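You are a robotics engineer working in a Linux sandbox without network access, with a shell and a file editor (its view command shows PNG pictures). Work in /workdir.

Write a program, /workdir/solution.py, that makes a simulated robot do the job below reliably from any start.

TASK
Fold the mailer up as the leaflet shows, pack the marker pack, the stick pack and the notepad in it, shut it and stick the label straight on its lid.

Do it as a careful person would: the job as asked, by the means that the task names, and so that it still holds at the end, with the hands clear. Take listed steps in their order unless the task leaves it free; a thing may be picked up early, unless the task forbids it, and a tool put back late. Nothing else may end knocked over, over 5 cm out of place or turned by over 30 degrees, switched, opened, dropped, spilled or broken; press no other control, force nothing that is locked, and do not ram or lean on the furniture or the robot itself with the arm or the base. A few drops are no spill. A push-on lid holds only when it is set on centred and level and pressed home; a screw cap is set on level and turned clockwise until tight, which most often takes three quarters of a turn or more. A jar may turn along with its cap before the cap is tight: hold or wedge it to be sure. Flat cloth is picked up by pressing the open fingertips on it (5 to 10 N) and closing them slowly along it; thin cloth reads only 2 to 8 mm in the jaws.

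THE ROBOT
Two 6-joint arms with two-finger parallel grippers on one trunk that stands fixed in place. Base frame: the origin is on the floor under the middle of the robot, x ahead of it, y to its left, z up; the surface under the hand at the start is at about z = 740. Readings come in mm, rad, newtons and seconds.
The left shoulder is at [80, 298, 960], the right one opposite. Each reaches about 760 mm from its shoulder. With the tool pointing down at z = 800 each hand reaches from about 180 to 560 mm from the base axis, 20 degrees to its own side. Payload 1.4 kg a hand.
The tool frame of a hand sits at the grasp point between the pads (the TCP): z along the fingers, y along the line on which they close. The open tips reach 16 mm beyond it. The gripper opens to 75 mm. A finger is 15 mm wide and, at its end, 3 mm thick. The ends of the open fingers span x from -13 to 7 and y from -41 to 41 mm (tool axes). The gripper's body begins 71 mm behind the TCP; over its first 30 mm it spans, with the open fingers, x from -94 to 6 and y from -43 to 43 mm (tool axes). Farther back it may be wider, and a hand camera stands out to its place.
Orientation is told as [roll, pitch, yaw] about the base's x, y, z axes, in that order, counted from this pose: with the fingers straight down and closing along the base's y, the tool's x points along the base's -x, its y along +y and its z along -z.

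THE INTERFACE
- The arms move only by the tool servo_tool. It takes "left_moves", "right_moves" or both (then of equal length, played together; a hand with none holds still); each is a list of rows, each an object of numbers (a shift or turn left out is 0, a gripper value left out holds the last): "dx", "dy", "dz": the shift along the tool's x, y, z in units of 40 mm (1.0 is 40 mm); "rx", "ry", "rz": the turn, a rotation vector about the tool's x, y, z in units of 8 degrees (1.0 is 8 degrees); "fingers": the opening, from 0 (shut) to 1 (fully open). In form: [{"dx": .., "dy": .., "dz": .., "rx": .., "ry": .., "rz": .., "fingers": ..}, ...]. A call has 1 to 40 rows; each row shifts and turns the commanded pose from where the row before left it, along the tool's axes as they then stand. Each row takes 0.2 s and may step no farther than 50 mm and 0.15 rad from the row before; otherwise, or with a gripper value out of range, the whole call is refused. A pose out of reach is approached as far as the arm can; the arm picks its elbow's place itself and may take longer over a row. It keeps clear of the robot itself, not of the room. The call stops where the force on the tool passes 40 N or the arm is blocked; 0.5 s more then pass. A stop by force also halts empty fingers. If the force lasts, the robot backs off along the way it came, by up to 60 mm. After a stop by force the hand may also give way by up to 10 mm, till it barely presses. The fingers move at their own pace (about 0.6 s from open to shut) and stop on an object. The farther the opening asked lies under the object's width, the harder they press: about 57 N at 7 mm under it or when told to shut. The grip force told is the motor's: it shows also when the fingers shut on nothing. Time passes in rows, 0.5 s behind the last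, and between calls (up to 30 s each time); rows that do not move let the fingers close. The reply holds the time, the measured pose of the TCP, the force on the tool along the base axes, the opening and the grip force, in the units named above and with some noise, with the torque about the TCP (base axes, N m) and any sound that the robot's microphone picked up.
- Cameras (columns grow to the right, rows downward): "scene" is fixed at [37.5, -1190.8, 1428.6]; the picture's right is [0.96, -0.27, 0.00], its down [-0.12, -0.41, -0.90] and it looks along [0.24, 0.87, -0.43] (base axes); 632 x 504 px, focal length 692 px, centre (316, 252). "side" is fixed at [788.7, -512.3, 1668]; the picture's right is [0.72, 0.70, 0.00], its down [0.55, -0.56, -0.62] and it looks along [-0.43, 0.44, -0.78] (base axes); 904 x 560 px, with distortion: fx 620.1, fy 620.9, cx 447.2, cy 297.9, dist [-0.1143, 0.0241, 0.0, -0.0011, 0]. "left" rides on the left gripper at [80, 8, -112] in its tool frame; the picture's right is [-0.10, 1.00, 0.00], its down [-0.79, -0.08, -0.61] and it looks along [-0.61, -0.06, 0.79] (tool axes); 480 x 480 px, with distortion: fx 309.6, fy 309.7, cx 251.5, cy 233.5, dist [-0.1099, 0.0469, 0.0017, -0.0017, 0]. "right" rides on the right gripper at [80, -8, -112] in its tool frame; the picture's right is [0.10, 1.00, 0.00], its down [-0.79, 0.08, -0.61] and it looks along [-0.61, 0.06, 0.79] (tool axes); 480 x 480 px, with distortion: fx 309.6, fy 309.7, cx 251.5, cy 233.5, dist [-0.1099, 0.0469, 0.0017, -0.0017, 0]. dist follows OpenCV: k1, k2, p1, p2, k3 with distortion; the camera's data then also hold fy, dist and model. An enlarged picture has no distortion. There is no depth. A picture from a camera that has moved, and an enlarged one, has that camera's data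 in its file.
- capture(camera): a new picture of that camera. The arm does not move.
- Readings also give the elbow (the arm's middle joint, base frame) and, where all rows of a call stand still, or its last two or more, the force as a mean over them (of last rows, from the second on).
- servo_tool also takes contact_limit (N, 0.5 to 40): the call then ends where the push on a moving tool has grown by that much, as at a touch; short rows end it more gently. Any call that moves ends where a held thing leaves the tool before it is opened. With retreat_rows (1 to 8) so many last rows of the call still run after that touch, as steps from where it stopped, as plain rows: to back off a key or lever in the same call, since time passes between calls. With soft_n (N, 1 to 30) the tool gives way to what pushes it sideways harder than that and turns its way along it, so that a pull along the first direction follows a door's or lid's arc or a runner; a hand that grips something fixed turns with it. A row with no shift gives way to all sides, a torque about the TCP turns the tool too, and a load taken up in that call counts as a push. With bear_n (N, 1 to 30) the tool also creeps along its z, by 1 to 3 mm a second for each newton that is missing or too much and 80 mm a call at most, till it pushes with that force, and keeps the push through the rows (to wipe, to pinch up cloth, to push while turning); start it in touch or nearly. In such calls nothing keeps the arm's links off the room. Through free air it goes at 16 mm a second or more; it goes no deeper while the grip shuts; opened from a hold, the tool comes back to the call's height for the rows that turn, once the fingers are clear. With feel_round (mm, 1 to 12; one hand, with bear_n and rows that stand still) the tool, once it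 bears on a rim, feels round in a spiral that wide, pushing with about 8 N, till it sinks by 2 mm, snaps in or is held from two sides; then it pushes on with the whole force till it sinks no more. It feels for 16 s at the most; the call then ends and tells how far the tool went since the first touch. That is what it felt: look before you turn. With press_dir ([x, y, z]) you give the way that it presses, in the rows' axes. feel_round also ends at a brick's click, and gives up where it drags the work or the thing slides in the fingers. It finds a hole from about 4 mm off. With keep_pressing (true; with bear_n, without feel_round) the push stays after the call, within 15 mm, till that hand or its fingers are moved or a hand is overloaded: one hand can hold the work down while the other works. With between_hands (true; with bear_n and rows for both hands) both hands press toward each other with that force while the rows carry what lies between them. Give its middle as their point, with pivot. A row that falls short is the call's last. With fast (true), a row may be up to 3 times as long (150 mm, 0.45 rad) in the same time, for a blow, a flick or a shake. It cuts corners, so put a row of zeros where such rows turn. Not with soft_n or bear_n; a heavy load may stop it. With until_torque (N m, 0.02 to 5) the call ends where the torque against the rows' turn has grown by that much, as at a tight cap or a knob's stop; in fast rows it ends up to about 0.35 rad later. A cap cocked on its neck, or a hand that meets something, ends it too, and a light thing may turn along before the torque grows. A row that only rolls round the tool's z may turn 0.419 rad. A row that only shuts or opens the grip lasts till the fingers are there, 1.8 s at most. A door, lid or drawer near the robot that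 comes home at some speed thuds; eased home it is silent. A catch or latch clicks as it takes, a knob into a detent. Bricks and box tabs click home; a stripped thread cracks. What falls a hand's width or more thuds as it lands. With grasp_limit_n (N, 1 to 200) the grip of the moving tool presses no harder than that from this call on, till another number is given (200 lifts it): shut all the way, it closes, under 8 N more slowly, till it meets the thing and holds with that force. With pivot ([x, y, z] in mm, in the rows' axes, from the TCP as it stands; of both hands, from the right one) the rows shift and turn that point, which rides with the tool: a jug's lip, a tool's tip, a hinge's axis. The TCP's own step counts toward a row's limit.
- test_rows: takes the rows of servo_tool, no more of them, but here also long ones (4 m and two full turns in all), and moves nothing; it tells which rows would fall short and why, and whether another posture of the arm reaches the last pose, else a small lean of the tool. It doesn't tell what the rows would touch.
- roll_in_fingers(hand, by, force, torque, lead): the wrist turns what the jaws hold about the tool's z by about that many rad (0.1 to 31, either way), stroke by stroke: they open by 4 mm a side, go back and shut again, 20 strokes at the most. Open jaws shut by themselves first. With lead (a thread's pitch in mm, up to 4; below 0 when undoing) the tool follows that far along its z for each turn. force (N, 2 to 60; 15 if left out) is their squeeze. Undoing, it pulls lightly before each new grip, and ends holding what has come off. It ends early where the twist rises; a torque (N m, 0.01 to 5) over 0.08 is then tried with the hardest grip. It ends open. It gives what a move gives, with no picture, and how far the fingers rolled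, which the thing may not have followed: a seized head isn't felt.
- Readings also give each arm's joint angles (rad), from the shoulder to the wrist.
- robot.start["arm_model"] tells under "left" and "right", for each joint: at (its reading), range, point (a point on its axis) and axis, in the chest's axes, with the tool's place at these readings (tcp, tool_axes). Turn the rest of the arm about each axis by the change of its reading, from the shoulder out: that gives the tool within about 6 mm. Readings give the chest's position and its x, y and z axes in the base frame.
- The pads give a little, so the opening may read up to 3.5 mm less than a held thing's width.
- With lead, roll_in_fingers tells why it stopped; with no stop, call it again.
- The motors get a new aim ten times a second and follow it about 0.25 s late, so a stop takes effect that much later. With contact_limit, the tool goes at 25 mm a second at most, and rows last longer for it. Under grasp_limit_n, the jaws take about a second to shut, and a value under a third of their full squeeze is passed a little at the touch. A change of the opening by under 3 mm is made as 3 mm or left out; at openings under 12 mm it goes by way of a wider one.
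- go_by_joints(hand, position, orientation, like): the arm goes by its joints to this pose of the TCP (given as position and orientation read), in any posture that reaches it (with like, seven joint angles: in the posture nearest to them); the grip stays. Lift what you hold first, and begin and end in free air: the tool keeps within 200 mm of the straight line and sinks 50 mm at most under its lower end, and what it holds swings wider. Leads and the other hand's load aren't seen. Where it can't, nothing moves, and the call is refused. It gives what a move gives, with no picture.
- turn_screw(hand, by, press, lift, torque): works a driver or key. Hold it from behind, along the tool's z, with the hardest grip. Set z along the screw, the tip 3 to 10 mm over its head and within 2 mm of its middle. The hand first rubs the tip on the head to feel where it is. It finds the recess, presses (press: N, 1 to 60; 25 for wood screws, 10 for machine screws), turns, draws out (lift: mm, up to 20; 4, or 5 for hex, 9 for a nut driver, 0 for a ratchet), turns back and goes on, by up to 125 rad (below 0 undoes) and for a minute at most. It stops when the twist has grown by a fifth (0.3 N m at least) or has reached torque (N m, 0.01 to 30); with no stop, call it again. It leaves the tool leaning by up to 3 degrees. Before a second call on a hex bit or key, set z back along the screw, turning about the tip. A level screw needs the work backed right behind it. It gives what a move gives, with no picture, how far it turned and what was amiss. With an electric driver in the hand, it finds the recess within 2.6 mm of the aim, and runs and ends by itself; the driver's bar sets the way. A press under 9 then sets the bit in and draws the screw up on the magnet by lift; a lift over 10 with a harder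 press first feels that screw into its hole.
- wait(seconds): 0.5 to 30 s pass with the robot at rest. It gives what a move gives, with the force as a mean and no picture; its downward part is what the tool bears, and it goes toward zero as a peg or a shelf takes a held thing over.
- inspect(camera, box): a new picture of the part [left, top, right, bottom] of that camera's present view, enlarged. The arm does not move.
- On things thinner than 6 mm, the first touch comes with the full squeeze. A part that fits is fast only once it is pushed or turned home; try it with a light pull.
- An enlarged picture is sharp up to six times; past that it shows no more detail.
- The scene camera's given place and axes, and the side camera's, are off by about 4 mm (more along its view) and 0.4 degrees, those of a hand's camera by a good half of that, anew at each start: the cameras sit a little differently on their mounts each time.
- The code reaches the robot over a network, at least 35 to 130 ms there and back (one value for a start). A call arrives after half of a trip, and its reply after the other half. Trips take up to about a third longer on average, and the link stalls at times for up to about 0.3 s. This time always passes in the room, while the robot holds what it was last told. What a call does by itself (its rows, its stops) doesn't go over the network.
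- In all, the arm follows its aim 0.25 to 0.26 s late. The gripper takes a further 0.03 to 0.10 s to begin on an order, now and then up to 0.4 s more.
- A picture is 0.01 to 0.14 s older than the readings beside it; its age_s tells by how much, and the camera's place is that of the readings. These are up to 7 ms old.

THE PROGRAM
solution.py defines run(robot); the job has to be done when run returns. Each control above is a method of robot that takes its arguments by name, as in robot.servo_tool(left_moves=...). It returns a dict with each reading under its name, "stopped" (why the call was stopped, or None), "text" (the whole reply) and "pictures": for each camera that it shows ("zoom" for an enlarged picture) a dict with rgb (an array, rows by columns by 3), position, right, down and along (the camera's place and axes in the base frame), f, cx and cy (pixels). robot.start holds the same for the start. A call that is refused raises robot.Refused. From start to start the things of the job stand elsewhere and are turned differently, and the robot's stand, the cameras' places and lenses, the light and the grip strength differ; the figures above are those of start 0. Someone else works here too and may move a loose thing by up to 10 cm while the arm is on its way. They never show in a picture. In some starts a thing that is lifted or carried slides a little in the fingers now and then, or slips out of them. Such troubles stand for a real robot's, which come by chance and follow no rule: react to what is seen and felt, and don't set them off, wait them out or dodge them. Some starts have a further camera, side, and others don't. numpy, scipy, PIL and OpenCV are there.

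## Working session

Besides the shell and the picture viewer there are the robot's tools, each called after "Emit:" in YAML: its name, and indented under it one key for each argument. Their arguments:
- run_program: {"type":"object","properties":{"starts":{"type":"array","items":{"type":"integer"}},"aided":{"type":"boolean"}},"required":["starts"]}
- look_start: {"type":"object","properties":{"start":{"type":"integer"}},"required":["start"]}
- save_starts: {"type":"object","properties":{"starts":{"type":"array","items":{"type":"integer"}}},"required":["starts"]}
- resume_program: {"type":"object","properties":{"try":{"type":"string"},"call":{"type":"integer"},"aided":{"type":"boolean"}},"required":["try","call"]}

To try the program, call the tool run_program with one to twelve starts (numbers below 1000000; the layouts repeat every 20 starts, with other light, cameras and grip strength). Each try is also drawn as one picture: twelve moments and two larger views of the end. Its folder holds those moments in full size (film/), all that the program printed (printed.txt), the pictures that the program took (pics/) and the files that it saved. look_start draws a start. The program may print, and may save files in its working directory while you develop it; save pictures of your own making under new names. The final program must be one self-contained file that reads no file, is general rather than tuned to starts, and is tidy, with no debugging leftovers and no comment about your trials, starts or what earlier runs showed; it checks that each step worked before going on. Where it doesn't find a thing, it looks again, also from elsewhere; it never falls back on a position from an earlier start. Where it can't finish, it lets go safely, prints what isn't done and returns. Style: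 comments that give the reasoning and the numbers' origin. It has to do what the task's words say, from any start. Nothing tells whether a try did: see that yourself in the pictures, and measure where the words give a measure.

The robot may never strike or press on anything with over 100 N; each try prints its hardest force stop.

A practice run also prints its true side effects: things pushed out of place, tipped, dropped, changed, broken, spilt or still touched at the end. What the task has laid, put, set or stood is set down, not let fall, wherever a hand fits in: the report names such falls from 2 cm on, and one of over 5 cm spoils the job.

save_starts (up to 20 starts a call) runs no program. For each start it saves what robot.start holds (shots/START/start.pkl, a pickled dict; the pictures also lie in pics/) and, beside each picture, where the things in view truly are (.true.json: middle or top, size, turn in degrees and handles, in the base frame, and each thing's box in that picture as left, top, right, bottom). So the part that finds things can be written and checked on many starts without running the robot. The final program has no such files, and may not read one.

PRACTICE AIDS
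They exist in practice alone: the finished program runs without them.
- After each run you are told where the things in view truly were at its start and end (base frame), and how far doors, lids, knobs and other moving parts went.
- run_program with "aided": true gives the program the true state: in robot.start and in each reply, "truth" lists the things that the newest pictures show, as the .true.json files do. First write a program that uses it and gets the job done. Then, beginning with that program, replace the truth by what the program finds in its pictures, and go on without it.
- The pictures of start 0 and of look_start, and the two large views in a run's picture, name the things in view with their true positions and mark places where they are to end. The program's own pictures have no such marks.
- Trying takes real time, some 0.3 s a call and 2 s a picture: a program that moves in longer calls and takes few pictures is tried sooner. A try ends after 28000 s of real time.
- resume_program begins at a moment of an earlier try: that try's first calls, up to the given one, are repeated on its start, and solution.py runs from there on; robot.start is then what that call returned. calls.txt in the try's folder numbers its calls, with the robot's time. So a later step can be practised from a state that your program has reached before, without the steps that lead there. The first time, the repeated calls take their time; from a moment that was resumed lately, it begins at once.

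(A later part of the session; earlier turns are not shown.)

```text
truly, parts that move: mailer lid turns from 90 (shut) to 0 (open) degrees: 0 at the start, -26.8 to 91.1 on the way, 91.1 at the end; mailer back wall turns from 90 (shut) to 0 (open) degrees: -0 at the start, -0 to 91.2 on the way, 91 at the end; mailer tuck flap turns from 90 (shut) to 0 (open) degrees: -0 at the start, -0 to 122.1 on the way, 88.5 at the end; mailer right lid wing turns from 90 (shut) to 0 (open) degrees: 0 at the start, 0 to 160.7 on the way, 95.2 at the end; mailer left lid wing turns from 90 (shut) to 0 (open) degrees: 0 at the start, 0 to 161 on the way, 95.1 at the end; mailer right inner wall turns from 90 (shut) to 0 (open) degrees: 0 at the start, 0 to 128.6 on the way, 86.4 at the end; mailer right back ear turns from 90 (shut) to 0 (open) degrees: 0 at the start, 0 to 160.5 on the way, 89.6 at the end; mailer right wall top turns from 90 (shut) to 0 (open) degrees: 0 at the start, -0.3 to 93.9 on the way, 93 at the end
The label is 5 mm from its place and 0 degrees askew.
The mailer is folded, packed, shut and labelled.

start 153: the program ran to its end; ended at 1886 s after 1040 calls; force stops 0; side effects: none; picture: runs/116_start153/film.png
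truly, at the start (base frame, mm): mailer middle [494.0, -181.0, 741.0], turned -3.0 degrees; marker pack middle [583.0, 262.0, 750.0], turned -63.0 degrees; mailer inside top [494.0, -177.0, 743.0], turned -3.0 degrees; stick pack middle [366.0, 160.0, 750.0], turned 176.0 degrees; notepad middle [261.0, 206.0, 749.0], turned -70.0 degrees; label middle [515.0, -412.0, 815.0], turned -113.0 degrees; mailer left lid wing middle [386.0, 17.0, 741.0], turned to 0.0 degrees (shut 90.0, open 0.0); mailer left inner wall middle [287.0, -172.0, 741.0], turned to 0.0 degrees (shut 90.0, open 0.0); mailer left wall top middle [322.0, -173.0, 741.0], turned to 0.0 degrees (shut 90.0, open 0.0); mailer tuck flap middle [507.0, 101.0, 741.0], turned to -0.0 degrees (shut 90.0, open 0.0); mailer left outer wall middle [358.0, -175.0, 741.0], turned to 0.0 degrees (shut 90.0, open 0.0); mailer left back ear middle [370.0, -80.0, 741.0], turned to 0.0 degrees (shut 90.0, open 0.0); mailer lid middle [502.0, 10.0, 741.0], turned to 0.0 degrees (shut 90.0, open 0.0); mailer left front ear middle [361.0, -270.0, 741.0], turned to -0.0 degrees (shut 90.0, open 0.0); mailer back wall middle [498.0, -84.0, 741.0], turned to -0.0 degrees (shut 90.0, open 0.0); mailer front wall middle [489.0, -277.0, 741.0], turned to 0.0 degrees (shut 90.0, open 0.0)
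truly, at the end (base frame, mm): mailer middle [431.0, 19.0, 741.0], turned -75.0 degrees; marker pack middle [467.0, 16.0, 753.0], turned -76.0 degrees; mailer inside top [435.0, 20.0, 743.0], turned -75.0 degrees; stick pack middle [415.0, 11.0, 753.0], turned 103.0 degrees; notepad middle [429.0, 16.0, 773.0], turned 101.0 degrees; label middle [436.0, -4.0, 806.0], turned -73.0 degrees; mailer left wall top middle [406.0, 116.0, 806.0], turned to 91.5 degrees (shut 90.0, open 0.0); mailer left front ear middle [372.0, 107.0, 773.0], turned to 89.6 degrees (shut 90.0, open 0.0); mailer left outer wall middle [405.0, 119.0, 774.0], turned to 89.6 degrees (shut 90.0, open 0.0); mailer left inner wall middle [407.0, 113.0, 774.0], turned to 87.9 degrees (shut 90.0, open 0.0); mailer left lid wing middle [409.0, 107.0, 780.0], turned to 94.4 degrees (shut 90.0, open 0.0); mailer left back ear middle [440.0, 125.0, 772.0], turned to 89.6 degrees (shut 90.0, open 0.0); mailer right front ear middle [422.0, -87.0, 773.0], turned to 89.6 degrees (shut 90.0, open 0.0); label feeder middle [552.0, -428.0, 777.0], turned -113.0 degrees; mailer right wall top middle [457.0, -78.0, 807.0], turned to 88.3 degrees (shut 90.0, open 0.0); mailer right outer wall middle [457.0, -81.0, 774.0], turned to 89.6 degrees (shut 90.0, open 0.0)
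truly, parts that move: mailer left lid wing turns from 90 (shut) to 0 (open) degrees: 0 at the start, 0 to 159.3 on the way, 94.4 at the end; mailer left inner wall turns from 90 (shut) to 0 (open) degrees: 0 at the start, 0 to 126.3 on the way, 87.9 at the end; mailer left wall top turns from 90 (shut) to 0 (open) degrees: 0 at the start, -0.2 to 92.6 on the way, 91.5 at the end; mailer tuck flap turns from 90 (shut) to 0 (open) degrees: -0 at the start, -2.2 to 118.1 on the way, 88.6 at the end; mailer left outer wall turns from 90 (shut) to 0 (open) degrees: 0 at the start, 0 to 90.5 on the way, 89.6 at the end; mailer left back ear turns from 90 (shut) to 0 (open) degrees: 0 at the start, 0 to 157.9 on the way, 89.6 at the end; mailer lid turns from 90 (shut) to 0 (open) degrees: 0 at the start, -21.7 to 91.5 on the way, 91 at the end; mailer left front ear turns from 90 (shut) to 0 (open) degrees: -0 at the start, -49 to 157.2 on the way, 89.6 at the end
The label is 3 mm from its place and 2 degrees askew.
The mailer is folded, packed, shut and labelled.

start 154: the program ran to its end; ended at 1721 s after 935 calls; force stops 0; side effects: none; picture: runs/116_start154/film.png
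truly, at the start (base frame, mm): mailer middle [448.0, 75.0, 741.0], turned -79.0 degrees; marker pack middle [699.0, 331.0, 750.0], turned -55.0 degrees; mailer inside top [451.0, 76.0, 743.0], turned -79.0 degrees; stick pack middle [575.0, 340.0, 750.0], turned -163.0 degrees; notepad middle [391.0, 382.0, 749.0], turned -98.0 degrees; label middle [639.0, -242.0, 815.0], turned -122.0 degrees; mailer right front ear middle [379.0, -69.0, 741.0], turned to -0.0 degrees (shut 90.0, open 0.0); mailer left front ear middle [329.0, 183.0, 741.0], turned to -0.0 degrees (shut 90.0, open 0.0); mailer front wall middle [353.0, 57.0, 741.0], turned to 0.0 degrees (shut 90.0, open 0.0); mailer left wall top middle [414.0, 244.0, 741.0], turned to 0.0 degrees (shut 90.0, open 0.0); mailer left inner wall middle [408.0, 278.0, 741.0], turned to 0.0 degrees (shut 90.0, open 0.0); mailer left outer wall middle [421.0, 209.0, 741.0], turned to 0.0 degrees (shut 90.0, open 0.0); mailer right outer wall middle [474.0, -58.0, 741.0], turned to 0.0 degrees (shut 90.0, open 0.0); mailer right wall top middle [481.0, -93.0, 741.0], turned to 0.0 degrees (shut 90.0, open 0.0); mailer left back ear middle [516.0, 220.0, 741.0], turned to 0.0 degrees (shut 90.0, open 0.0); mailer right inner wall middle [488.0, -128.0, 741.0], turned to 0.0 degrees (shut 90.0, open 0.0)
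truly, at the end (base frame, mm): mailer middle [426.0, 22.0, 741.0], turned -88.0 degrees; marker pack middle [461.0, 24.0, 753.0], turned -87.0 degrees; mailer inside top [430.0, 22.0, 743.0], turned -88.0 degrees; stick pack middle [409.0, 17.0, 753.0], turned 92.0 degrees; notepad middle [425.0, 23.0, 773.0], turned 91.0 degrees; label middle [426.0, 2.0, 806.0], turned -88.0 degrees; mailer left wall top middle [422.0, 122.0, 806.0], turned to 93.3 degrees (shut 90.0, open 0.0); mailer left front ear middle [387.0, 120.0, 773.0], turned to 89.6 degrees (shut 90.0, open 0.0); mailer left outer wall middle [422.0, 125.0, 774.0], turned to 89.6 degrees (shut 90.0, open 0.0); mailer left inner wall middle [422.0, 118.0, 774.0], turned to 86.1 degrees (shut 90.0, open 0.0); mailer left lid wing middle [423.0, 112.0, 780.0], turned to 94.3 degrees (shut 90.0, open 0.0); mailer left back ear middle [457.0, 123.0, 772.0], turned to 89.6 degrees (shut 90.0, open 0.0); mailer right wall top middle [431.0, -79.0, 806.0], turned to 93.1 degrees (shut 90.0, open 0.0); mailer right front ear middle [395.0, -80.0, 773.0], turned to 89.6 degrees (shut 90.0, open 0.0); mailer right outer wall middle [431.0, -82.0, 774.0], turned to 89.6 degrees (shut 90.0, open 0.0); mailer right inner wall middle [431.0, -75.0, 774.0], turned to 86.2 degrees (shut 90.0, open 0.0)
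truly, parts that move: mailer right front ear turns from 90 (shut) to 0 (open) degrees: -0 at the start, -40.2 to 156.3 on the way, 89.6 at the end; mailer left front ear turns from 90 (shut) to 0 (open) degrees: -0 at the start, -40.2 to 157.4 on the way, 89.6 at the end; mailer front wall turns from 90 (shut) to 0 (open) degrees: 0 at the start, -0.1 to 149.9 on the way, 89.4 at the end; mailer left wall top turns from 90 (shut) to 0 (open) degrees: 0 at the start, -0.1 to 94 on the way, 93.3 at the end; mailer left inner wall turns from 90 (shut) to 0 (open) degrees: 0 at the start, 0 to 130.1 on the way, 86.1 at the end; mailer left outer wall turns from 90 (shut) to 0 (open) degrees: 0 at the start, 0 to 90.5 on the way, 89.6 at the end; mailer right outer wall turns from 90 (shut) to 0 (open) degrees: 0 at the start, 0 to 90.5 on the way, 89.6 at the end; mailer right wall top turns from 90 (shut) to 0 (open) degrees: 0 at the start, 0 to 93.7 on the way, 93.1 at the end
Broke off: the marker pack is hemmed in
The label is 2 mm from its place and 1 degrees askew.
The mailer is folded, packed, shut and labelled.

start 155: the program ran to its end; ended at 1801 s after 1016 calls; force stops 0; side effects: none; picture: runs/116_start155/film.png
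truly, at the start (base frame, mm): mailer middle [434.0, -78.0, 741.0], turned -92.0 degrees; marker pack middle [614.0, 168.0, 750.0], turned -47.0 degrees; mailer inside top [438.0, -78.0, 743.0], turned -92.0 degrees; stick pack middle [480.0, 265.0, 750.0], turned -138.0 degrees; notepad middle [381.0, 298.0, 749.0], turned 92.0 degrees; label middle [581.0, -488.0, 815.0], turned -82.0 degrees; mailer front wall middle [338.0, -74.0, 741.0], turned to 0.0 degrees (shut 90.0, open 0.0); mailer right front ear middle [334.0, -202.0, 741.0], turned to -0.0 degrees (shut 90.0, open 0.0); mailer right outer wall middle [429.0, -214.0, 741.0], turned to 0.0 degrees (shut 90.0, open 0.0); mailer right wall top middle [427.0, -249.0, 741.0], turned to 0.0 degrees (shut 90.0, open 0.0); mailer left front ear middle [344.0, 55.0, 741.0], turned to -0.0 degrees (shut 90.0, open 0.0); mailer right inner wall middle [426.0, -285.0, 741.0], turned to 0.0 degrees (shut 90.0, open 0.0); mailer back wall middle [531.0, -82.0, 741.0], turned to -0.0 degrees (shut 90.0, open 0.0); mailer left outer wall middle [440.0, 58.0, 741.0], turned to 0.0 degrees (shut 90.0, open 0.0); mailer right back ear middle [524.0, -210.0, 741.0], turned to 0.0 degrees (shut 90.0, open 0.0); mailer left wall top middle [441.0, 94.0, 741.0], turned to 0.0 degrees (shut 90.0, open 0.0)
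truly, at the end (base frame, mm): mailer middle [418.0, 11.0, 741.0], turned -79.0 degrees; marker pack middle [455.0, 13.0, 753.0], turned -79.0 degrees; mailer inside top [422.0, 12.0, 743.0], turned -79.0 degrees; stick pack middle [402.0, 11.0, 753.0], turned 101.0 degrees; notepad middle [419.0, 18.0, 773.0], turned -79.0 degrees; label middle [425.0, -11.0, 806.0], turned -80.0 degrees; mailer left wall top middle [399.0, 110.0, 806.0], turned to 91.2 degrees (shut 90.0, open 0.0); mailer left front ear middle [364.0, 103.0, 773.0], turned to 89.6 degrees (shut 90.0, open 0.0); mailer left outer wall middle [399.0, 113.0, 774.0], turned to 89.6 degrees (shut 90.0, open 0.0); mailer left inner wall middle [400.0, 106.0, 774.0], turned to 88.2 degrees (shut 90.0, open 0.0); mailer left lid wing middle [401.0, 100.0, 780.0], turned to 93.8 degrees (shut 90.0, open 0.0); mailer left back ear middle [433.0, 116.0, 772.0], turned to 89.6 degrees (shut 90.0, open 0.0); mailer right front ear middle [402.0, -94.0, 773.0], turned to 89.6 degrees (shut 90.0, open 0.0); mailer right wall top middle [437.0, -87.0, 807.0], turned to 88.4 degrees (shut 90.0, open 0.0); mailer right outer wall middle [438.0, -90.0, 774.0], turned to 89.6 degrees (shut 90.0, open 0.0); mailer right inner wall middle [437.0, -83.0, 775.0], turned to 91.0 degrees (shut 90.0, open 0.0)
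truly, parts that move: mailer front wall turns from 90 (shut) to 0 (open) degrees: 0 at the start, 0 to 151.7 on the way, 89.4 at the end; mailer right front ear turns from 90 (shut) to 0 (open) degrees: -0 at the start, -47.2 to 156.8 on the way, 89.6 at the end; mailer right outer wall turns from 90 (shut) to 0 (open) degrees: 0 at the start, -0.1 to 90.5 on the way, 89.6 at the end; mailer right wall top turns from 90 (shut) to 0 (open) degrees: 0 at the start, -0.1 to 89.7 on the way, 88.4 at the end; mailer left front ear turns from 90 (shut) to 0 (open) degrees: -0 at the start, -47.2 to 157 on the way, 89.6 at the end; mailer right inner wall turns from 90 (shut) to 0 (open) degrees: 0 at the start, 0 to 125.7 on the way, 91 at the end; mailer back wall turns from 90 (shut) to 0 (open) degrees: -0 at the start, -0.2 to 91.2 on the way, 91 at the end; mailer left outer wall turns from 90 (shut) to 0 (open) degrees: 0 at the start, 0 to 90.5 on the way, 89.6 at the end
The label is 5 mm from its place and 0 degrees askew.
The mailer is folded, packed, shut and labelled.
```

View /workdir/runs/116_start142/film.png

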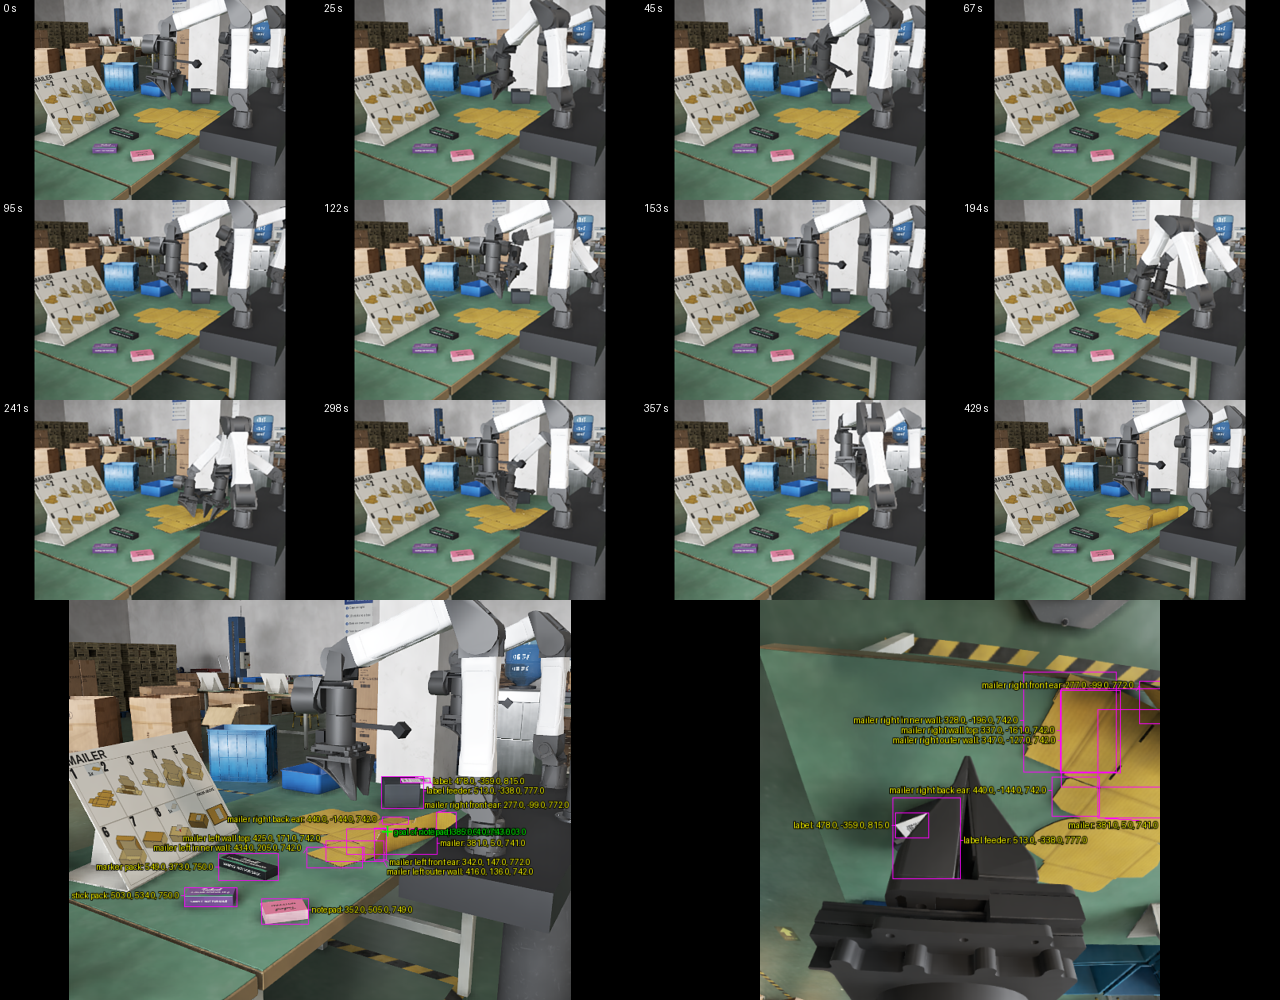

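```bash
cd /workdir && cp solution.py good_116.py && cat src/d_eye.py && ls runs/116_start142 runs/116_start142/pics | tail -30
```

```text
# ---------------------------------------------------------------- the cameras

LENS_RAY = unit(vec(-0.37, 0, 0.97))     # in tool axes: the middle of what the fingers leave free
SIDES = 10                               # no outline has more corners


def looks_like(kind, rgb):
    """Tests of colour, on red and blue against green as shares of the brightness, and on the
    brightness against that of the table. The limits lie between the values measured in pictures."""
    red, green, blue = rgb[:3]
    red, blue, light = (red - green) / (red + green + blue + 30), (blue - green) / (red + green + blue + 30), rgb[3]
    if kind == 'card':
        return np.minimum(red, 0) - blue > 0.115
    if kind == 'table':
        return np.maximum(red, blue) < -0.025
    if kind == 'notepad':
        return (red > 0.05) & (blue > -0.02) & (red > blue + 0.045)
    if kind == 'stick pack':
        return (red > 0.01) & (blue > 0.035) & (blue > red - 0.035)
    grey = (np.maximum(red, blue) > -0.03) & (abs(red) < 0.06) & (abs(blue) < 0.06)
    return grey & {'label': light > 1.25, 'feeder': light < 1.1, 'marker pack': True}[kind]


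def camera_pose(picture):
    axes = np.column_stack([picture[name] for name in ('right', 'down', 'along')])
    return vec(*picture['position']), Rotation.from_matrix(axes).as_matrix()


def view_aim(target, heading, slope, distance, roll=0.0, gap=0.0):
    """An aim from which a hand's camera looks at a point: along a heading, so many degrees down."""
    level = vec(cos(heading), sin(heading), 0)
    rot = tool_axes(np.cross(Z, level), leaning(level, 90 - slope - 21)) @ turn(LENS_RAY, roll)
    return Aim(target - distance * rot @ LENS_RAY - rot @ (vec(80, 0, -112) - 16 * Z), rot, gap)


@functools.cache
def rim(outline):
    """For a convex outline: points every 5 mm on it with their outward normals, and its sides as
    rows (normal x, normal y, distance)."""
    corners = np.array(outline, float)
    points, normals, sides = [], [], []
    for a, b in zip(corners, np.roll(corners, -1, 0)):
        normal = unit(vec(b[1] - a[1], a[0] - b[0]))
        normal *= np.sign(normal @ (a - corners.mean(0)))
        count = int(np.linalg.norm(b - a) / 5)
        points += [a + (b - a) * (i + 0.5) / count for i in range(count)]
        normals += [normal] * count
        sides.append([*normal, normal @ a])
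    flat = lambda rows: np.c_[np.reshape(rows, (-1, 2)), np.zeros(len(rows))]
    return flat(points), flat(normals), np.array(sides + sides[:1] * (SIDES - len(sides)))


class Solid:
    """A thing as convex slabs, for casting rays at it."""

    def __init__(self, thing):
        self.slabs = thing.slabs()
        self.rots, self.shifts = (np.array([slab[i] for slab in self.slabs]) for i in (0, 1))
        self.halves = vec(*[slab[3] / 2 for slab in self.slabs])

    def place(self, index, local):
        return np.einsum('nij,nj->ni', self.rots[index], local) + self.shifts[index]

    def hits(self, eye, points):
        """For each ray from the eye through a point and each slab: how far behind the point the ray
        enters the slab, in mm; inf where it misses."""
        sides = np.array([rim(slab[2])[2] for slab in self.slabs])
        faces = np.tile([[0, 0, 1.0], [0, 0, -1]], (len(sides), 1, 1))
        normals = np.concatenate([sides * (1, 1, 0), faces], 1) @ self.rots.transpose(0, 2, 1)
        room = np.c_[sides[..., 2], self.halves, self.halves] + np.einsum('spk,sk->sp', normals, self.shifts - eye)
        depth = np.linalg.norm(points - eye, axis=1)
        rate = np.tensordot(((points - eye) / depth[:, None]).astype(np.float32), normals.astype(np.float32), (1, 2)) + 1e-9
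        reach = room.astype(np.float32) / rate
        enter, leave = np.where(rate < 0, reach, 0).max(2), np.where(rate > 0, reach, np.inf).min(2)
        return np.where(enter < leave, enter - depth[:, None], np.inf)

    def edges(self, eye):
        """Points on the rims of the faces that look toward the eye, as (slab, place in the slab,
        way out of the face across the ray, whether no part of the thing lies beyond)."""
        rims = [rim(slab[2]) for slab in self.slabs]
        index = np.concatenate([np.full(len(points), i) for i, (points, _, _) in enumerate(rims)])
        local, normal = (np.vstack([own[i] for own in rims]) for i in (0, 1))
        facing = np.sign(np.einsum('sk,sk->s', eye - self.shifts, self.rots[:, :, 2]))
        local = local + np.outer((facing * self.halves)[index], Z)
        points, normal = self.place(index, local), np.einsum('nij,nj->ni', self.rots[index], normal)
        rays = (points - eye) / np.linalg.norm(points - eye, axis=1)[:, None]
        way = np.cross(np.cross(normal, self.rots[index, :, 2]), rays)
        slant = np.linalg.norm(way, axis=1)
        way *= (np.sign((way * normal).sum(1)) / np.maximum(slant, 1e-6))[:, None]
        own = index[:, None] == np.arange(len(self.slabs))
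        inside, beyond = (np.where(own, np.inf, self.hits(eye, points + step * way)).min(1) for step in (-1, 3))
        keep = (inside > -1) & (beyond > 8) & (slant > 0.3)
        return index[keep], local[keep], way[keep], np.isinf(beyond[keep])


class Camera:
    def __init__(self, picture, arm):
        self.first, self.arm, self.seat = picture, arm, camera_pose(picture)
        self.error = np.zeros(6)        # how it sits on its mount: shift and turn in its own axes
        self.gains = np.ones(3, np.float32)        # what takes the colour cast out of its pictures
        if arm:
            (position, axes), (tcp, rot) = self.seat, arm.reading
            self.seat = rot.T @ (position - tcp), rot.T @ axes


class View:
    """One picture, and where its camera truly stood: for a hand's camera, at the joint angles q."""

    posed = None, None      # the errors that the pose was last reckoned for, and that pose

    def __init__(self, camera, picture, q, spheres):
        self.camera, self.rgb, self.q = camera, picture['rgb'], q
        self.lens = picture['f'], picture.get('fy', picture['f']), picture['cx'], picture['cy']
        self.distortion = picture.get('dist')
        self.play = np.zeros(6)         # how far the joints, or a fixed camera, were off for this picture alone
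        self.errors = [camera.error, self.play] + ([camera.arm.error] if camera.arm else [])
        self.hidden, self.maps = self.cover(spheres), {}

    def pose(self):
        state = np.concatenate(self.errors).tobytes()
        if state != self.posed[0]:
            camera, (position, axes), error = self.camera, self.camera.seat, self.camera.error + self.play
            if camera.arm:
                tcp, rot = camera.arm.chain.off_by(camera.arm.error).pose(self.q + self.play)
                position, axes, error = tcp + rot @ position, rot @ axes, camera.error
            self.posed = state, (position + axes @ error[:3], axes @ turn(error[3:]))
        return self.posed[1]

    def project(self, points):
        eye, axes = self.pose()
        x, y, z = np.moveaxis((points - eye) @ axes, -1, 0)
        x, y = (np.clip(value / np.maximum(z, 1e-3), -1.2, 1.2) for value in (x, y))
        if self.distortion is not None:
            k1, k2, p1, p2, k3 = self.distortion
            r = x * x + y * y
            gain = 1 + r * (k1 + r * (k2 + r * k3))
            x, y = x * gain + 2 * p1 * x * y + p2 * (r + 2 * x * x), y * gain + p1 * (r + 2 * y * y) + 2 * p2 * x * y
        return np.stack([self.lens[0] * x + self.lens[2], self.lens[1] * y + self.lens[3]], -1).astype(np.float32)

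    def cover(self, spheres):
        """The part of the picture that these spheres may fill."""
        (eye, axes), (fx, fy, cx, cy) = self.pose(), self.lens
        height, width = self.rgb.shape[:2]
        pixels = np.float32(np.dstack(np.meshgrid(np.arange(1.5, width, 4), np.arange(1.5, height, 4))))
        rays = cv2.undistortPoints(pixels.reshape(-1, 1, 2), vec((fx, 0, cx), (0, fy, cy), (0, 0, 1)),
                                   vec(*self.distortion) if self.distortion is not None else None)[:, 0]
        rays = np.c_[rays, np.ones(len(rays), np.float32)]
        centres = (spheres[:, :3] - eye) @ axes
        far = np.linalg.norm(centres, axis=1)
        radii = np.minimum(spheres[:, 3] + 3 + far / 100, 0.9 * far)
        inside = rays / np.linalg.norm(rays, axis=1)[:, None] @ np.float32(centres.T) > np.sqrt(far ** 2 - radii ** 2)
        return cv2.resize(np.uint8(inside.any(1)).reshape(pixels.shape[:2]), (width, height), interpolation=cv2.INTER_NEAREST)

    def layers(self):
        """Red, green, blue, and the brightness as a multiple of the table's."""
        rgb = self.rgb * self.camera.gains
        light = rgb.sum(2)
        green = looks_like('table', [*np.moveaxis(rgb, 2, 0), light]) & (self.hidden == 0)
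        return np.dstack([rgb, light / (np.percentile(light[green], 65) if green.sum() > 3000 else 330)])

    def free(self, pixels):
        return cv2.remap(self.hidden, pixels, None, cv2.INTER_NEAREST, borderValue=1) == 0

    def colours(self, points):
        """The layers at a 2-D array of points, and whether nothing of the robot is before them."""
        pixels = self.project(points)
        layers = cv2.remap(self.layers, pixels, None, cv2.INTER_LINEAR, borderMode=cv2.BORDER_REPLICATE)
        return np.moveaxis(layers, 2, 0), self.free(pixels)

    def votes(self, kind, points):
        """1 for the points that have the colour of this kind, -1 for the others, 0 for unseen ones."""
        rgb, free = self.colours(points)
        return free * (np.float32(2) * looks_like(kind, rgb) - 1)

    def overlap(self, kind, hulls):
        """How much more of this kind than of others the hulls of these sets of points cover, in pixels of
        a picture of half the size and without distortion."""
        (eye, axes), (fx, fy, cx, cy) = self.pose(), self.lens
        if kind not in self.maps:
            v, u = np.mgrid[:len(self.rgb):2, :self.rgb.shape[1]:2]
            self.maps[kind] = self.votes(kind, eye + np.stack([(u - cx) / fx, (v - cy) / fy, np.ones(u.shape)], -1) @ axes.T)
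        mask = np.zeros(self.maps[kind].shape, np.uint8)
        for points in hulls:
            ahead = (points - eye) @ axes
            pixels = ahead[:, :2] / np.maximum(ahead[:, 2:], 20) * (fx, fy) + (cx, cy)
            cv2.fillConvexPoly(mask, cv2.convexHull(np.int32(pixels * 8)), 1, shift=4)
        return self.maps[kind][mask > 0].sum()

    def match(self, solid, reach, inner=False):
        """Looks across each edge of the mailer, so many mm each way, for the nearest step from card
        to something else; with `inner` also, where card lies behind card, for a step in brightness.
        Gives the edge points in sight and the steps' offsets (nan: none)."""
        eye, _ = self.pose()
        index, local, way, clear = solid.edges(eye)
        points = solid.place(index, local)
        seen = (clear | inner) & self.free(self.project(points[None]))[0] if len(points) else clear
        index, local, way, points, clear = (part[seen] for part in (index, local, way, points, clear))
        if not len(points):
            return index, local, way, np.zeros(0)
        pixel = np.linalg.norm(points - eye, axis=1).mean() / self.lens[0]
        step = max(pixel, 0.5, reach / 25)
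        offsets = step * np.arange(-int(reach / step) - 5, int(reach / step) + 6)
        (red, green, blue, _), free = self.colours(points[:, None] + offsets[:, None] * way[:, None])
        yellow, light = np.minimum(red, green) - blue, red + green + blue + 30
        card, clear = yellow / light, clear[:, None]
        drop = np.where(clear, yellow[:, :-2] - yellow[:, 2:], abs(light[:, :-2] - light[:, 2:]))
        before, peak, after = drop[:, 2:-4], drop[:, 3:-3], drop[:, 4:-2]
        strong = np.where(clear, (peak > 0.2 * yellow[:, 1:-7]) & (card[:, 1:-7] > 0.13) & (card[:, 8:] < 0.1), peak > 0.13 * light[:, 4:-4])
        good = (peak >= before) & (peak > after) & strong & free[:, :-8] & free[:, 8:]
        places = offsets[4:-4] + step * (after - before) / np.maximum(2 * (2 * peak - before - after), 1e-6)
        best = np.where(good, abs(places), np.inf).argmin(1)[:, None]
        found = np.where(good.any(1), np.take_along_axis(places, best, 1)[:, 0], np.nan)
        return index, local, way, found


def fit(thing, loose, views, errors, reaches, inner=False):
    """Moves a thing till its edges lie on those in the views. loose: name -> how far that value may
    be off. errors: (array, spreads) of camera and arm errors that are adjusted, in place, as well.
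    Each round looks for edges within one of the reaches."""
    change = np.zeros(len(loose))
    arrays = [change] + [array for array, _ in errors]
    starts = np.cumsum([0] + [len(array) for array in arrays])
    spread = np.concatenate([list(loose.values())] + [own for _, own in errors])
    solid_at = lambda values: Solid(thing.moved(dict(zip(loose, values))))
    for reach in reaches:
        solid, nudged = solid_at(change), [solid_at(change + 0.01 * e) for e in np.eye(len(loose))]
        rows, offsets = [np.zeros((0, len(spread)))], [np.zeros(0)]
        for view in views:
            index, local, way, found = view.match(solid, reach, inner)
            index, local, way, found = (part[~np.isnan(found)] for part in (index, local, way, found))
            points, (eye, axes) = solid.place(index, local), view.pose()
            own = np.zeros((len(points), len(spread)))
            for column, other in enumerate(nudged):
                own[:, column] = ((other.place(index, local) - points) * way).sum(1) / 0.01
            for array, start in zip(arrays[1:], starts[1:]):
                if any(array is mine for mine in view.errors):
                    for i in range(len(array)):
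                        array[i] += 1e-4
                        eye2, axes2 = view.pose()
                        array[i] -= 1e-4
                        own[:, start + i] = (((points - eye2) @ axes2 @ axes.T + eye - points) * way).sum(1) / 1e-4
            rows.append(own)
            offsets.append(found)
        rows, offsets, now = np.vstack(rows) * spread, np.concatenate(offsets), np.concatenate(arrays) / spread
        step, scale = np.zeros(len(spread)), max(reach / 4, 0.7)
        for _ in range(6):      # neighbouring points share their errors, so each counts as if off by 2 scales
            weighed = rows.T / (4 * scale ** 2 * (1 + ((offsets - rows @ step) / scale) ** 2))
            step = np.linalg.solve(weighed @ rows + np.eye(len(spread)), weighed @ offsets - now)
        for array, start in zip(arrays, starts):
            array += (step * spread)[start:start + len(array)]
    return thing.moved(dict(zip(loose, change)))
280_right.json
280_right.png
281_zoom.json
281_zoom.png
282_zoom.json
282_zoom.png
285_left.json
285_left.png
288_right.json
288_right.png
289_zoom.json
289_zoom.png
290_zoom.json
290_zoom.png
294_left.json
294_left.png
297_right.json
297_right.png
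298_zoom.json
298_zoom.png
299_zoom.json
299_zoom.png
302_left.json
302_left.png
305_right.json
305_right.png
306_zoom.json
306_zoom.png
307_zoom.json
307_zoom.png
```

```bash
cd /workdir && cat src/d_find.py
```

```text
# ------------------------------------------------------------ finding things

# How far things may be off. Joints, foot and cameras are as the robot's description gives them and
# as pictures of the blank bear out; PLAY is what changes from one posture to the next.
ARM_SPREAD = np.r_[np.radians([0.5, 0.7, 0.5, 3, 2, 2.5]), 2.5, 2.5, 2, np.radians([0.6, 0.5, 0.4])]
PLAY = np.radians([0.12, 0.12, 0.1, 0.25, 0.25, 0.25])
HAND_CAMERA_SPREAD = np.r_[2, 2, 2.5, np.radians([0.15, 0.15, 0.15])]
FIXED_CAMERA_SPREAD = np.r_[3, 3, 5, np.radians([0.3, 0.3, 0.3])]
FIXED_PLAY = FIXED_CAMERA_SPREAD / 6
SURE = 0.62     # a right fit meets 3/4 of the mailer's outline and more, a wrong one less than half


TABLE_COLOUR = vec(0.76, 1, 0.8)
PACKS = {'marker pack': (140, 40, 20), 'stick pack': (90, 42, 21), 'notepad': (76, 50, 18)}
LABEL, FEEDER = (60, 85, 0), (120, 118, 75)
FEEDER_BEHIND = 40.5        # the feeder's middle from the label's, along the label's y


def evidence(views, kind, points):
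    """The mean vote of the views that show each of these points."""
    votes = np.array([view.votes(kind, points) for view in views])
    return votes.sum(0) / np.maximum(abs(votes).sum(0), 1)


def snug(thing, kind, views, **steps):
    """Moves a thing, at first by these steps, till it covers the most of its colour in the views. The top
    of a block counts twice, as its sides lie in shade."""
    steps = steps or dict(x=6, y=6, yaw=4)
    moved = lambda change: thing.moved(dict(zip(steps, change)))

    def worth(change):
        hulls = moved(change).hulls()
        parts = [hulls, [hulls[0][1::2]]] if isinstance(thing, Block) else [hulls]
        return sum(view.overlap(kind, part) for part in parts for view in views)

    return moved(climb(worth, np.zeros(len(steps)), list(steps.values()), 4))


def find_block(views, kind, size, lift=0.0, within=True):
    """The block of this size and colour on the map, or None."""
    scores = ndimage.grey_closing(evidence(views, kind, MAP + (lift + size[2] / 2) * Z), 4)     # over print and stripes
    agreement, cell, yaw = search(np.where(within, scores, np.minimum(scores, 0)), CELL, [Block(0, 0, 0, size).outline], 22, range(0, 180, 6))
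    return snug(Block(*MAP[cell][:2], yaw, size, lift), kind, views) if agreement > 0.45 else None


def stamp(outlines, yaw, cell, half):
    """Convex outlines, turned and filled on a square grid that has its middle at their origin."""
    image = np.zeros((2 * half + 1, 2 * half + 1), np.uint8)
    for outline in outlines:
        corners = np.array(outline) @ turn(Z, yaw)[:2, :2].T / cell + half
        cv2.fillConvexPoly(image, np.int32(16 * corners[:, ::-1]), 1, shift=4)
    return image


def search(scores, cell, outlines, ring, yaws):
    """Where and how turned a shape best covers the high scores, with low ones in a ring around it:
    (agreement from -1 to 1, cell, yaw)."""
    half, best = int((np.linalg.norm(np.vstack(outlines), axis=1).max() + ring) / cell) + 1, (-np.inf,)
    for yaw in yaws:
        inside = stamp(outlines, yaw, cell, half)
        around = (ndimage.distance_transform_edt(1 - inside) * cell <= ring) & (inside == 0)
        pattern = np.float32(inside / inside.sum() - around / around.sum()) / 2
        agreement = cv2.filter2D(scores, -1, pattern, borderType=cv2.BORDER_CONSTANT)
        if agreement.max() > best[0]:
            best = agreement.max(), np.unravel_index(agreement.argmax(), scores.shape), yaw
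    return best


def find_in_tray(box, view, name, lift):
    """The pack that lies in the tray with its foot at this height, or None. The card tints the light in
    there, so a pack is told by how much bluer it is than the card: the black one by 0.1, the others by 0.24."""
    size, cell = PACKS[name], 2.5
    grid = np.stack(np.meshgrid(np.arange(-95, 96, cell), np.arange(-62, 63, cell), lift + size[2], indexing='ij'), -1)[:, :, 0]
    (red, green, blue, light), free = view.colours(box.at(0, 0) + grid @ box.axes.T)
    blue = (blue - green) / (red + green + blue + 30)
    blue -= np.percentile(blue, 25)
    pack = {'marker pack': blue > 0.05, 'stick pack': blue > 0.16, 'notepad': (blue > 0.16) & (light > 0.75) & (red > 1.5 * green)}[name]
    scores = ndimage.grey_closing(free * (np.float32(2) * pack - 1), 6)
    agreement, at, yaw = search(scores, cell, [Block(0, 0, 0, size).outline], 12, range(-90, 90, 5))
    return Block(*box.at(*grid[at])[:2], box.yaw + yaw, size, lift) if agreement > 0.35 else None


def cover(box, views):
    """The area in square mm on which the mailer agrees with the views, less that on which it doesn't."""
    hulls, middle = box.hulls(), box.at(0, 0)
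    return sum(view.overlap('card', hulls) * (2 * np.linalg.norm(middle - view.pose()[0]) / view.lens[0]) ** 2 for view in views)


def scan(box, name, views, edges):
    """Tries one crease at all angles; one that carries other panels stops at square. A strip of 6 mm that is
    covered counts as much as an edge that is met, and edges are met by chance half of the time. What was
    expected decides a tie."""
    carries = any(parent == name for parent, *_ in PANELS.values())
    angles = np.arange(-35, 92 if carries else 140, 5 if not edges else 1 if carries else 2.5)
    boxes = [box.but({name: angle}) for angle in angles]
    worth = np.array([cover(own, views) / 6 for own in boxes]) - abs(angles - box.folds[name]) / 3
    for i in np.flatnonzero(edges & (worth > worth.max() - 200)):
        solid = Solid(boxes[i])
        worth[i] += 5 * sum(((abs(view.match(solid, 2, True)[3]) < 2) - 0.6).sum() for view in views)
    return boxes[worth.argmax()]


def locate(boxes, loose, views):
    """The mailer as the views show it, from the best of these guesses: first by the area that it covers,
    then by its edges. Gives it with the share of its outline that the views bear out."""
    def slid(box):
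        moved = lambda change: box.moved(dict(zip(POSE, change)))
        return moved(climb(lambda change: cover(moved(change), views), np.zeros(3), (8, 8, 3), 1))

    def scanned(box):
        box = slid(box)
        for name in wide:
            box = scan(box, name, views, False)
        return slid(box)

    def fitted(box, reaches, inner):
        spreads = dict(x=10, y=10, yaw=4) | {name: 1.5 for name, angle in box.folds.items() if angle % 90} | dict.fromkeys(loose, 1.5 if inner else 10)
        return fit(box, spreads, views, [(view.play, PLAY if view.camera.arm else FIXED_PLAY) for view in views], reaches, inner)

    wide = [name for name in loose if not name.startswith('top')]       # the top strip is too narrow to scan
    for view in views:
        view.play[:] = 0
    box = fitted(max(map(scanned, boxes), key=lambda box: cover(box, views) + 600 * (box.folds == boxes[0].folds)), (12, 8, 5, 4), False)
    for name in wide:
        box = scan(box, name, views, True)
    box = fitted(box, (3, 3, 3), True)
    hits = np.concatenate([abs(view.match(Solid(box), 3)[3]) < 2 for view in views])
    return box, hits.sum() / (len(hits) + 10)


def guesses(box, views):
    """The best few of many places within 130 mm of a mailer's last one."""
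    moves = itertools.product(range(-120, 121, 40), range(-120, 121, 40), range(-60, 61, 15))
    return sorted((box.moved(dict(zip(POSE, move))) for move in moves), key=lambda own: -cover(own, views))[:4]


class Eyes:
    def __init__(self, rig, room):
        self.rig, self.room = rig, room
        self.cameras = {name: Camera(picture, rig.arms.get(name)) for name, picture in rig.robot.start['pictures'].items()}
        self.fixed = [name for name in self.cameras if name not in OTHER]

    def view(self, name, picture, q=None):
        """Of its own arm a hand's camera shows only the jaws and what they carry."""
        spheres = []
        for side, arm in self.rig.arms.items():
            jaws = np.vstack([arm.load, gripper_spheres(round(arm.gap))])
            spheres.append(placed(jaws, *arm.true.pose(q)) if side == name else arm.true.spheres(arm.q, arm.gap, arm.load))
        return View(self.cameras[name], picture, q, np.vstack(spheres))

    def take(self, name, target=None, radius=0):
        """A new picture; that of a fixed camera is enlarged to show so many mm around a target."""
        camera, robot = self.cameras[name], self.rig.robot
        if camera.arm:
            picture = robot.capture(camera=name)['pictures'][name]
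            position, axes = camera_pose(picture)
            rot = axes @ camera.seat[1].T
            return self.view(name, picture, camera.arm.chain.solve(position - rot @ camera.seat[0], rot, camera.arm.q)[0])
        if target is not None:
            size = vec(*camera.first['rgb'].shape[1::-1])
            half = radius * camera.first['f'] / np.linalg.norm(target - camera.seat[0]) * size / size[0]
            middle = self.view(name, camera.first).project(target)
            box = np.r_[np.maximum(middle - half, 0), np.minimum(middle + half, size)].astype(int)
            if (box[2:] - box[:2]).min() > 40:
                return self.view(name, robot.inspect(camera=name, box=box.tolist())['pictures']['zoom'])
        return self.view(name, robot.capture(camera=name)['pictures'][name])

    def take_from(self, side, aim):
        self.room.travel(side, aim.but(gap=self.rig.arms[side].aim.gap), margin=25)
        self.rig.wait(1)        # an arm still moves when its call returns, and a picture is older than its readings
        return self.take(side)

    def aloft(self, side, x, y, heading, slope):
        """The aim from which a hand sees a place on its side of the table from as far as it can."""
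        sign = 1 if side == 'left' else -1
        aims = [[view_aim(vec(x, sign * y, TABLE), sign * heading, slope, distance)] for distance in range(540, 280, -20)]
        return self.room.best(side, aims, [self.room.box], enough=25, touching=0)[0][0]

    def find_blank(self):
        """Looks over the table with all cameras, in the middle and then farther to the sides."""
        views = []
        for y, heading in ((60, -25), (330, 0)):
            for side in OTHER:
                self.room.travel(side, self.aloft(side, 430, y, heading, 52))
            views += [self.take(name) for name in self.cameras]
            agreement, cell, yaw = search(evidence(views, 'card', MAP), CELL, BLANK, 40, range(0, 360, 4))
            if agreement > 0.5:
                return Mailer(*MAP[cell][:2], wrap(yaw))
        raise Unfinished('the mailer is not in sight')

    def lock(self, view, reaches):
        """Moves a view onto the blank's outline and tells if that worked."""
        box, camera = self.room.box, view.camera
        view.play[:] = 0
        fit(box, {}, [view], [(view.play, 10 * PLAY) if camera.arm else (camera.error, 3 * FIXED_CAMERA_SPREAD)], reaches)
        hits = abs(view.match(Solid(box), 4)[3]) < 2
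        return hits.sum() > max(60, 0.7 * len(hits))

    def calibration_aims(self, side, count):
        """Aims that show most of the blank, in postures that lie far apart."""
        arm, box, chance, found = self.rig.arms[side], self.room.box, np.random.default_rng(0), []
        outline = np.array([box.at(*corner) for corner in np.vstack(BLANK)])
        for _ in range(500):
            aim = view_aim(box.at(*chance.uniform((-80, 0), (80, 130))), *chance.uniform((-130, 35, 290, -35), (130, 88, 430, 35)))
            if len(found) < 60 and aim.at[0] < 480 and self.room.clearance(side, [aim], [box], touching=0) > 50:
                q = arm.joints_for(aim)[0]
                view = self.view(side, self.cameras[side].first, q)
                if view.free(view.project(outline[None])).mean() > 0.6:
                    found.append((q, aim))
        chosen = found[:1]
        while len(chosen) < min(count, len(found)):
            chosen.append(max(found, key=lambda own: min(np.linalg.norm(own[0] - q) for q, _ in chosen)))
        return [aim for _, aim in sorted(chosen, key=lambda own: own[0][5])]

    def calibrate(self):
        """The flat blank is a known shape on a known plane: pictures of it from many postures tell
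        how far the arms and the cameras are off. Tells whether the pictures agree."""
        room, views = self.room, []
        for side in OTHER:
            room.travel(side, room.park(side))
        views += [self.take(name, room.box.at(0, 80), 380) for name in self.fixed]
        for side in OTHER:
            views += [self.take_from(side, aim) for aim in self.calibration_aims(side, 11)]
            room.travel(side, room.park(side))
        return self.adjust(views)

    def balance(self, views):
        """Takes each camera's colour cast from the table around the blank."""
        for camera in self.cameras.values():
            samples = [np.zeros((4, 0))]
            for view in views:
                if view.camera is camera:
                    rgb, free = view.colours(MAP[60:140:2, 60:260:2])
                    samples.append(rgb[:, free & looks_like('table', rgb)])
                    del view.layers
            red, green, blue, _ = np.hstack(samples)
            if len(red) > 200:
                camera.gains *= TABLE_COLOUR / np.median([red / green, green / green, blue / green], axis=1)

    def adjust(self, views):
        arms, room = self.rig.arms.values(), self.room
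        self.balance(views)
        hulls = room.box.hulls()
        for arm in arms:        # most of an arm's error lies in its wrist
            def overlap(offsets):
                arm.error[3:6] = offsets
                return sum(view.overlap('card', hulls) for view in views if view.camera.arm is arm)
            arm.error[3:6] = climb(overlap, arm.error[3:6].copy(), np.radians([4, 4, 4]), 2)
        for reaches in ((30, 20, 12, 12, 8, 5, 4), (12, 8, 5, 4)):
            locked = [view for view in views if self.lock(view, reaches)]
            moving = [view for view in locked if view.camera.arm]
            errors = [(arm.error, ARM_SPREAD) for arm in arms] + [(view.play, PLAY) for view in moving]
            errors += [(own.error, HAND_CAMERA_SPREAD if own.arm else FIXED_CAMERA_SPREAD) for own in self.cameras.values()]
            room.box = fit(room.box, dict(x=30, y=30, yaw=5), locked, errors, (12, 8, 5, 3, 3))
            for arm in arms:
                arm.correct()
        return len(moving) > 0.7 * len(views) and np.mean([(view.play / PLAY) ** 2 for view in moving]) < 2

    def raster(self, swing=0):
        """Steep views of the whole table: at a slant its top and the packs' turn white with glare."""
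        views = []
        for side in OTHER:
            for x, y, heading, slope in ((320, 500, 25, 66), (560, 520, 15, 54), (560, 260, 0, 56), (320, 240, -10, 68), (600, 40, -25, 50)):
                views.append(self.take_from(side, self.aloft(side, x, y, heading + swing, slope)))
            self.room.travel(side, self.room.park(side))
        return views

    def find_label(self, views, within=True):
        """The label and, on the side where the picture is dark, the feeder that it juts out from."""
        label = find_block(views, 'label', LABEL, FEEDER[2], within)
        if label:
            ways = [label, label.moved({'yaw': 180})]
            feeders = [Block(*own.at(0, FEEDER_BEHIND)[:2], own.yaw, FEEDER) for own in ways]
            best = np.argmax([sum(view.overlap('feeder', feeder.hulls()) for view in views) for feeder in feeders])
            self.label = ways[best]
            self.room.things['feeder'] = Block(*self.label.at(0, 28.5)[:2], self.label.yaw, (120, 142, 77))
        return label

    def map_table(self, views):
        """The table's near edge shows as a row of the map in which, in one view or another, no cell
        is green. Clutter is whatever no view shows as table and is too big to be a line or a stain."""
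        room = self.room
        votes = np.array([np.maximum(view.votes('table', MAP), view.votes('card', MAP)) for view in views])
        for thing in room.things.values():
            votes[:, thing.flat_gap(MAP) < thing.size[2] + 8] = 0
        middle = (abs(MAP[0, :, 1]) < 450)
        bare = (votes.min(0) < 0)[:, middle].sum(1) / np.maximum((evidence(views, 'card', MAP) < 0)[:, middle].sum(1), 1)
        room.edge = max([x for x, share in zip(MAP[:, 0, 0], bare) if share > 0.7 and x < room.box.x], default=150) + CELL
        clutter = (votes.max(0) < 1) & (votes.min(0) < 0) & (MAP[..., 0] > room.edge + 100)
        room.clutter = CELL * ndimage.distance_transform_edt(~ndimage.binary_opening(clutter, np.ones((8, 8))))
        green = (votes.max(0) > 0) | np.any([thing.flat_gap(MAP) < 30 for thing in room.things.values()], 0)
        room.green = CELL * ndimage.distance_transform_edt(ndimage.binary_closing(green, np.ones((5, 5))) & (MAP[..., 0] > room.edge))

    def on_table(self):
        return (MAP[..., 0] > self.room.edge) & (self.room.things['feeder'].flat_gap(MAP) > 5)

    def survey(self):
        room = self.room
        for _ in range(3):
            room.box = self.find_blank()
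            if self.calibrate():
                break
        else:
            raise Unfinished('the pictures of the blank do not agree')
        views = []
        for _ in range(2):
            views += self.raster(40 * bool(views))
            if self.find_label(views):
                self.map_table(views)
                room.things |= {name: found for name, size in PACKS.items() if (found := find_block(views, name, size, within=self.on_table()))}
                if len(room.things) > len(PACKS):
                    return self.map_table(views)
        raise Unfinished('not in sight: ' + ', '.join(name for name in ('feeder', *PACKS) if name not in room.things))

    def find_pack(self, name, side, from_here=False):
        found = self.seek_pack(name, side, from_here)
        if not found:
            raise Unfinished(f'the {name} is out of sight')
        return found

    def seek_pack(self, name, side, from_here=False):
        """Looks on the table for a pack: from where the hand is, then from above its last place, then everywhere."""
        room, sign = self.room, 1 if side == 'left' else -1
        thing, tray = room.things[name], Block(room.box.x, room.box.y, room.box.yaw, (207, 129, 66))
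        table = (room.green > 0) & (tray.flat_gap(MAP) > (5 if min(room.tabs.values()) else -1))

        def here():
            self.rig.wait(1)
            return [self.take(side)]

        def above():
            return [self.take_from(side, self.aloft(side, thing.x, sign * thing.y, 0, np.interp(thing.x, (400, 700), (72, 52))))]

        for look, far in [(here, 120)] * from_here + [(above, 220), (self.raster, 2000)]:
            found = find_block(look(), name, PACKS[name], within=table & (np.linalg.norm(MAP - thing.at(0, 0), axis=-1) < far))
            if found:
                room.things[name] = found
                return found
        return None

    def in_tray(self, name, lift):
        """The pack as it lies in the tray at this height, or None."""
        box = self.room.box
        aims = [[view_aim(box.at(0, 0, 20), box.yaw + 90, slope, far)] for slope in (80, 74, 68) for far in (330, 300)]
        self.room.travel('right', self.room.park('right'))
        view = self.take_from('left', self.room.best('left', aims, [box], enough=15, touching=0)[0][0])
        return find_in_tray(box, view, name, lift)

    def telling_aim(self, side, box, loose, known):
        """The aim from which a hand's camera adds the most to what is known of the loose values (a
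        normal matrix), and what will then be known."""
        arm, hulls, sign = self.rig.arms[side], dict(zip(PANELS, box.hulls())), 1 if side == 'left' else -1
        target = np.vstack([hulls[name] for name in ['base', *loose] if name in hulls]).mean(0)
        solid, nudged = Solid(box), [Solid(box.moved({name: 0.01 * spread})) for name, spread in loose.items()]
        other, best = self.rig.arms[OTHER[side]].sweep(), (np.inf, None, known)
        for heading, slope in itertools.product((-95, -60, -25, 15), (30, 48, 70)):
            aim = view_aim(target, sign * heading, slope, 350)
            if self.room.clearance(side, [aim], [box], other, 0) > 20:
                view = self.view(side, self.cameras[side].first, arm.joints_for(aim)[0])
                index, local, way, clear = solid.edges(view.pose()[0])
                points = solid.place(index, local)
                rates = np.array([((own.place(index, local) - points) * way).sum(1) / 0.01 for own in nudged])
                normal = known + rates * view.free(view.project(points[None]))[0] * np.where(clear, 0.05, 0.015) @ rates.T
                best = min(best, (np.trace(np.linalg.inv(normal)), aim, normal), key=lambda own: own[0])
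        return best[1:]

    def views_of_box(self, loose):
        box, views = self.room.box, []
        spreads = dict(x=15, y=15, yaw=6) | dict.fromkeys(loose, 20)
        known = np.eye(len(spreads))
        for side in OTHER:
            if side not in self.room.holding:
                aim, known = self.telling_aim(side, box, spreads, known)
                if aim:
                    views.append(self.take_from(side, aim))
        return views + [self.take(name, box.at(0, 60, 30), 330) for name in self.fixed]

    def track(self, expected):
        """Measures the mailer's place and these folds. Where the pictures do not bear that out, all is
        in doubt: someone may have moved it, or a fold may have sprung."""
        room, loose = self.room, list(expected)
        boxes = [room.box.but(expected)] + [room.box] * (len(loose) > 1)
        for _ in range(4):
            room.box = boxes[0]
            views = self.views_of_box(loose)
            box, share = locate(boxes, loose, views)
            if share < SURE:
                box, share = max((box, share), locate(guesses(box, views), loose, views), key=lambda own: own[1])
            moved, room.box = np.hypot(box.x - room.box.x, box.y - room.box.y), box
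            if share >= SURE and moved < 60:
                return
            boxes, loose = [box], loose if share >= SURE else [name for name, angle in box.folds.items() if angle % 90 or name in loose]
        raise Unfinished('the mailer is not where or how it should be')
```

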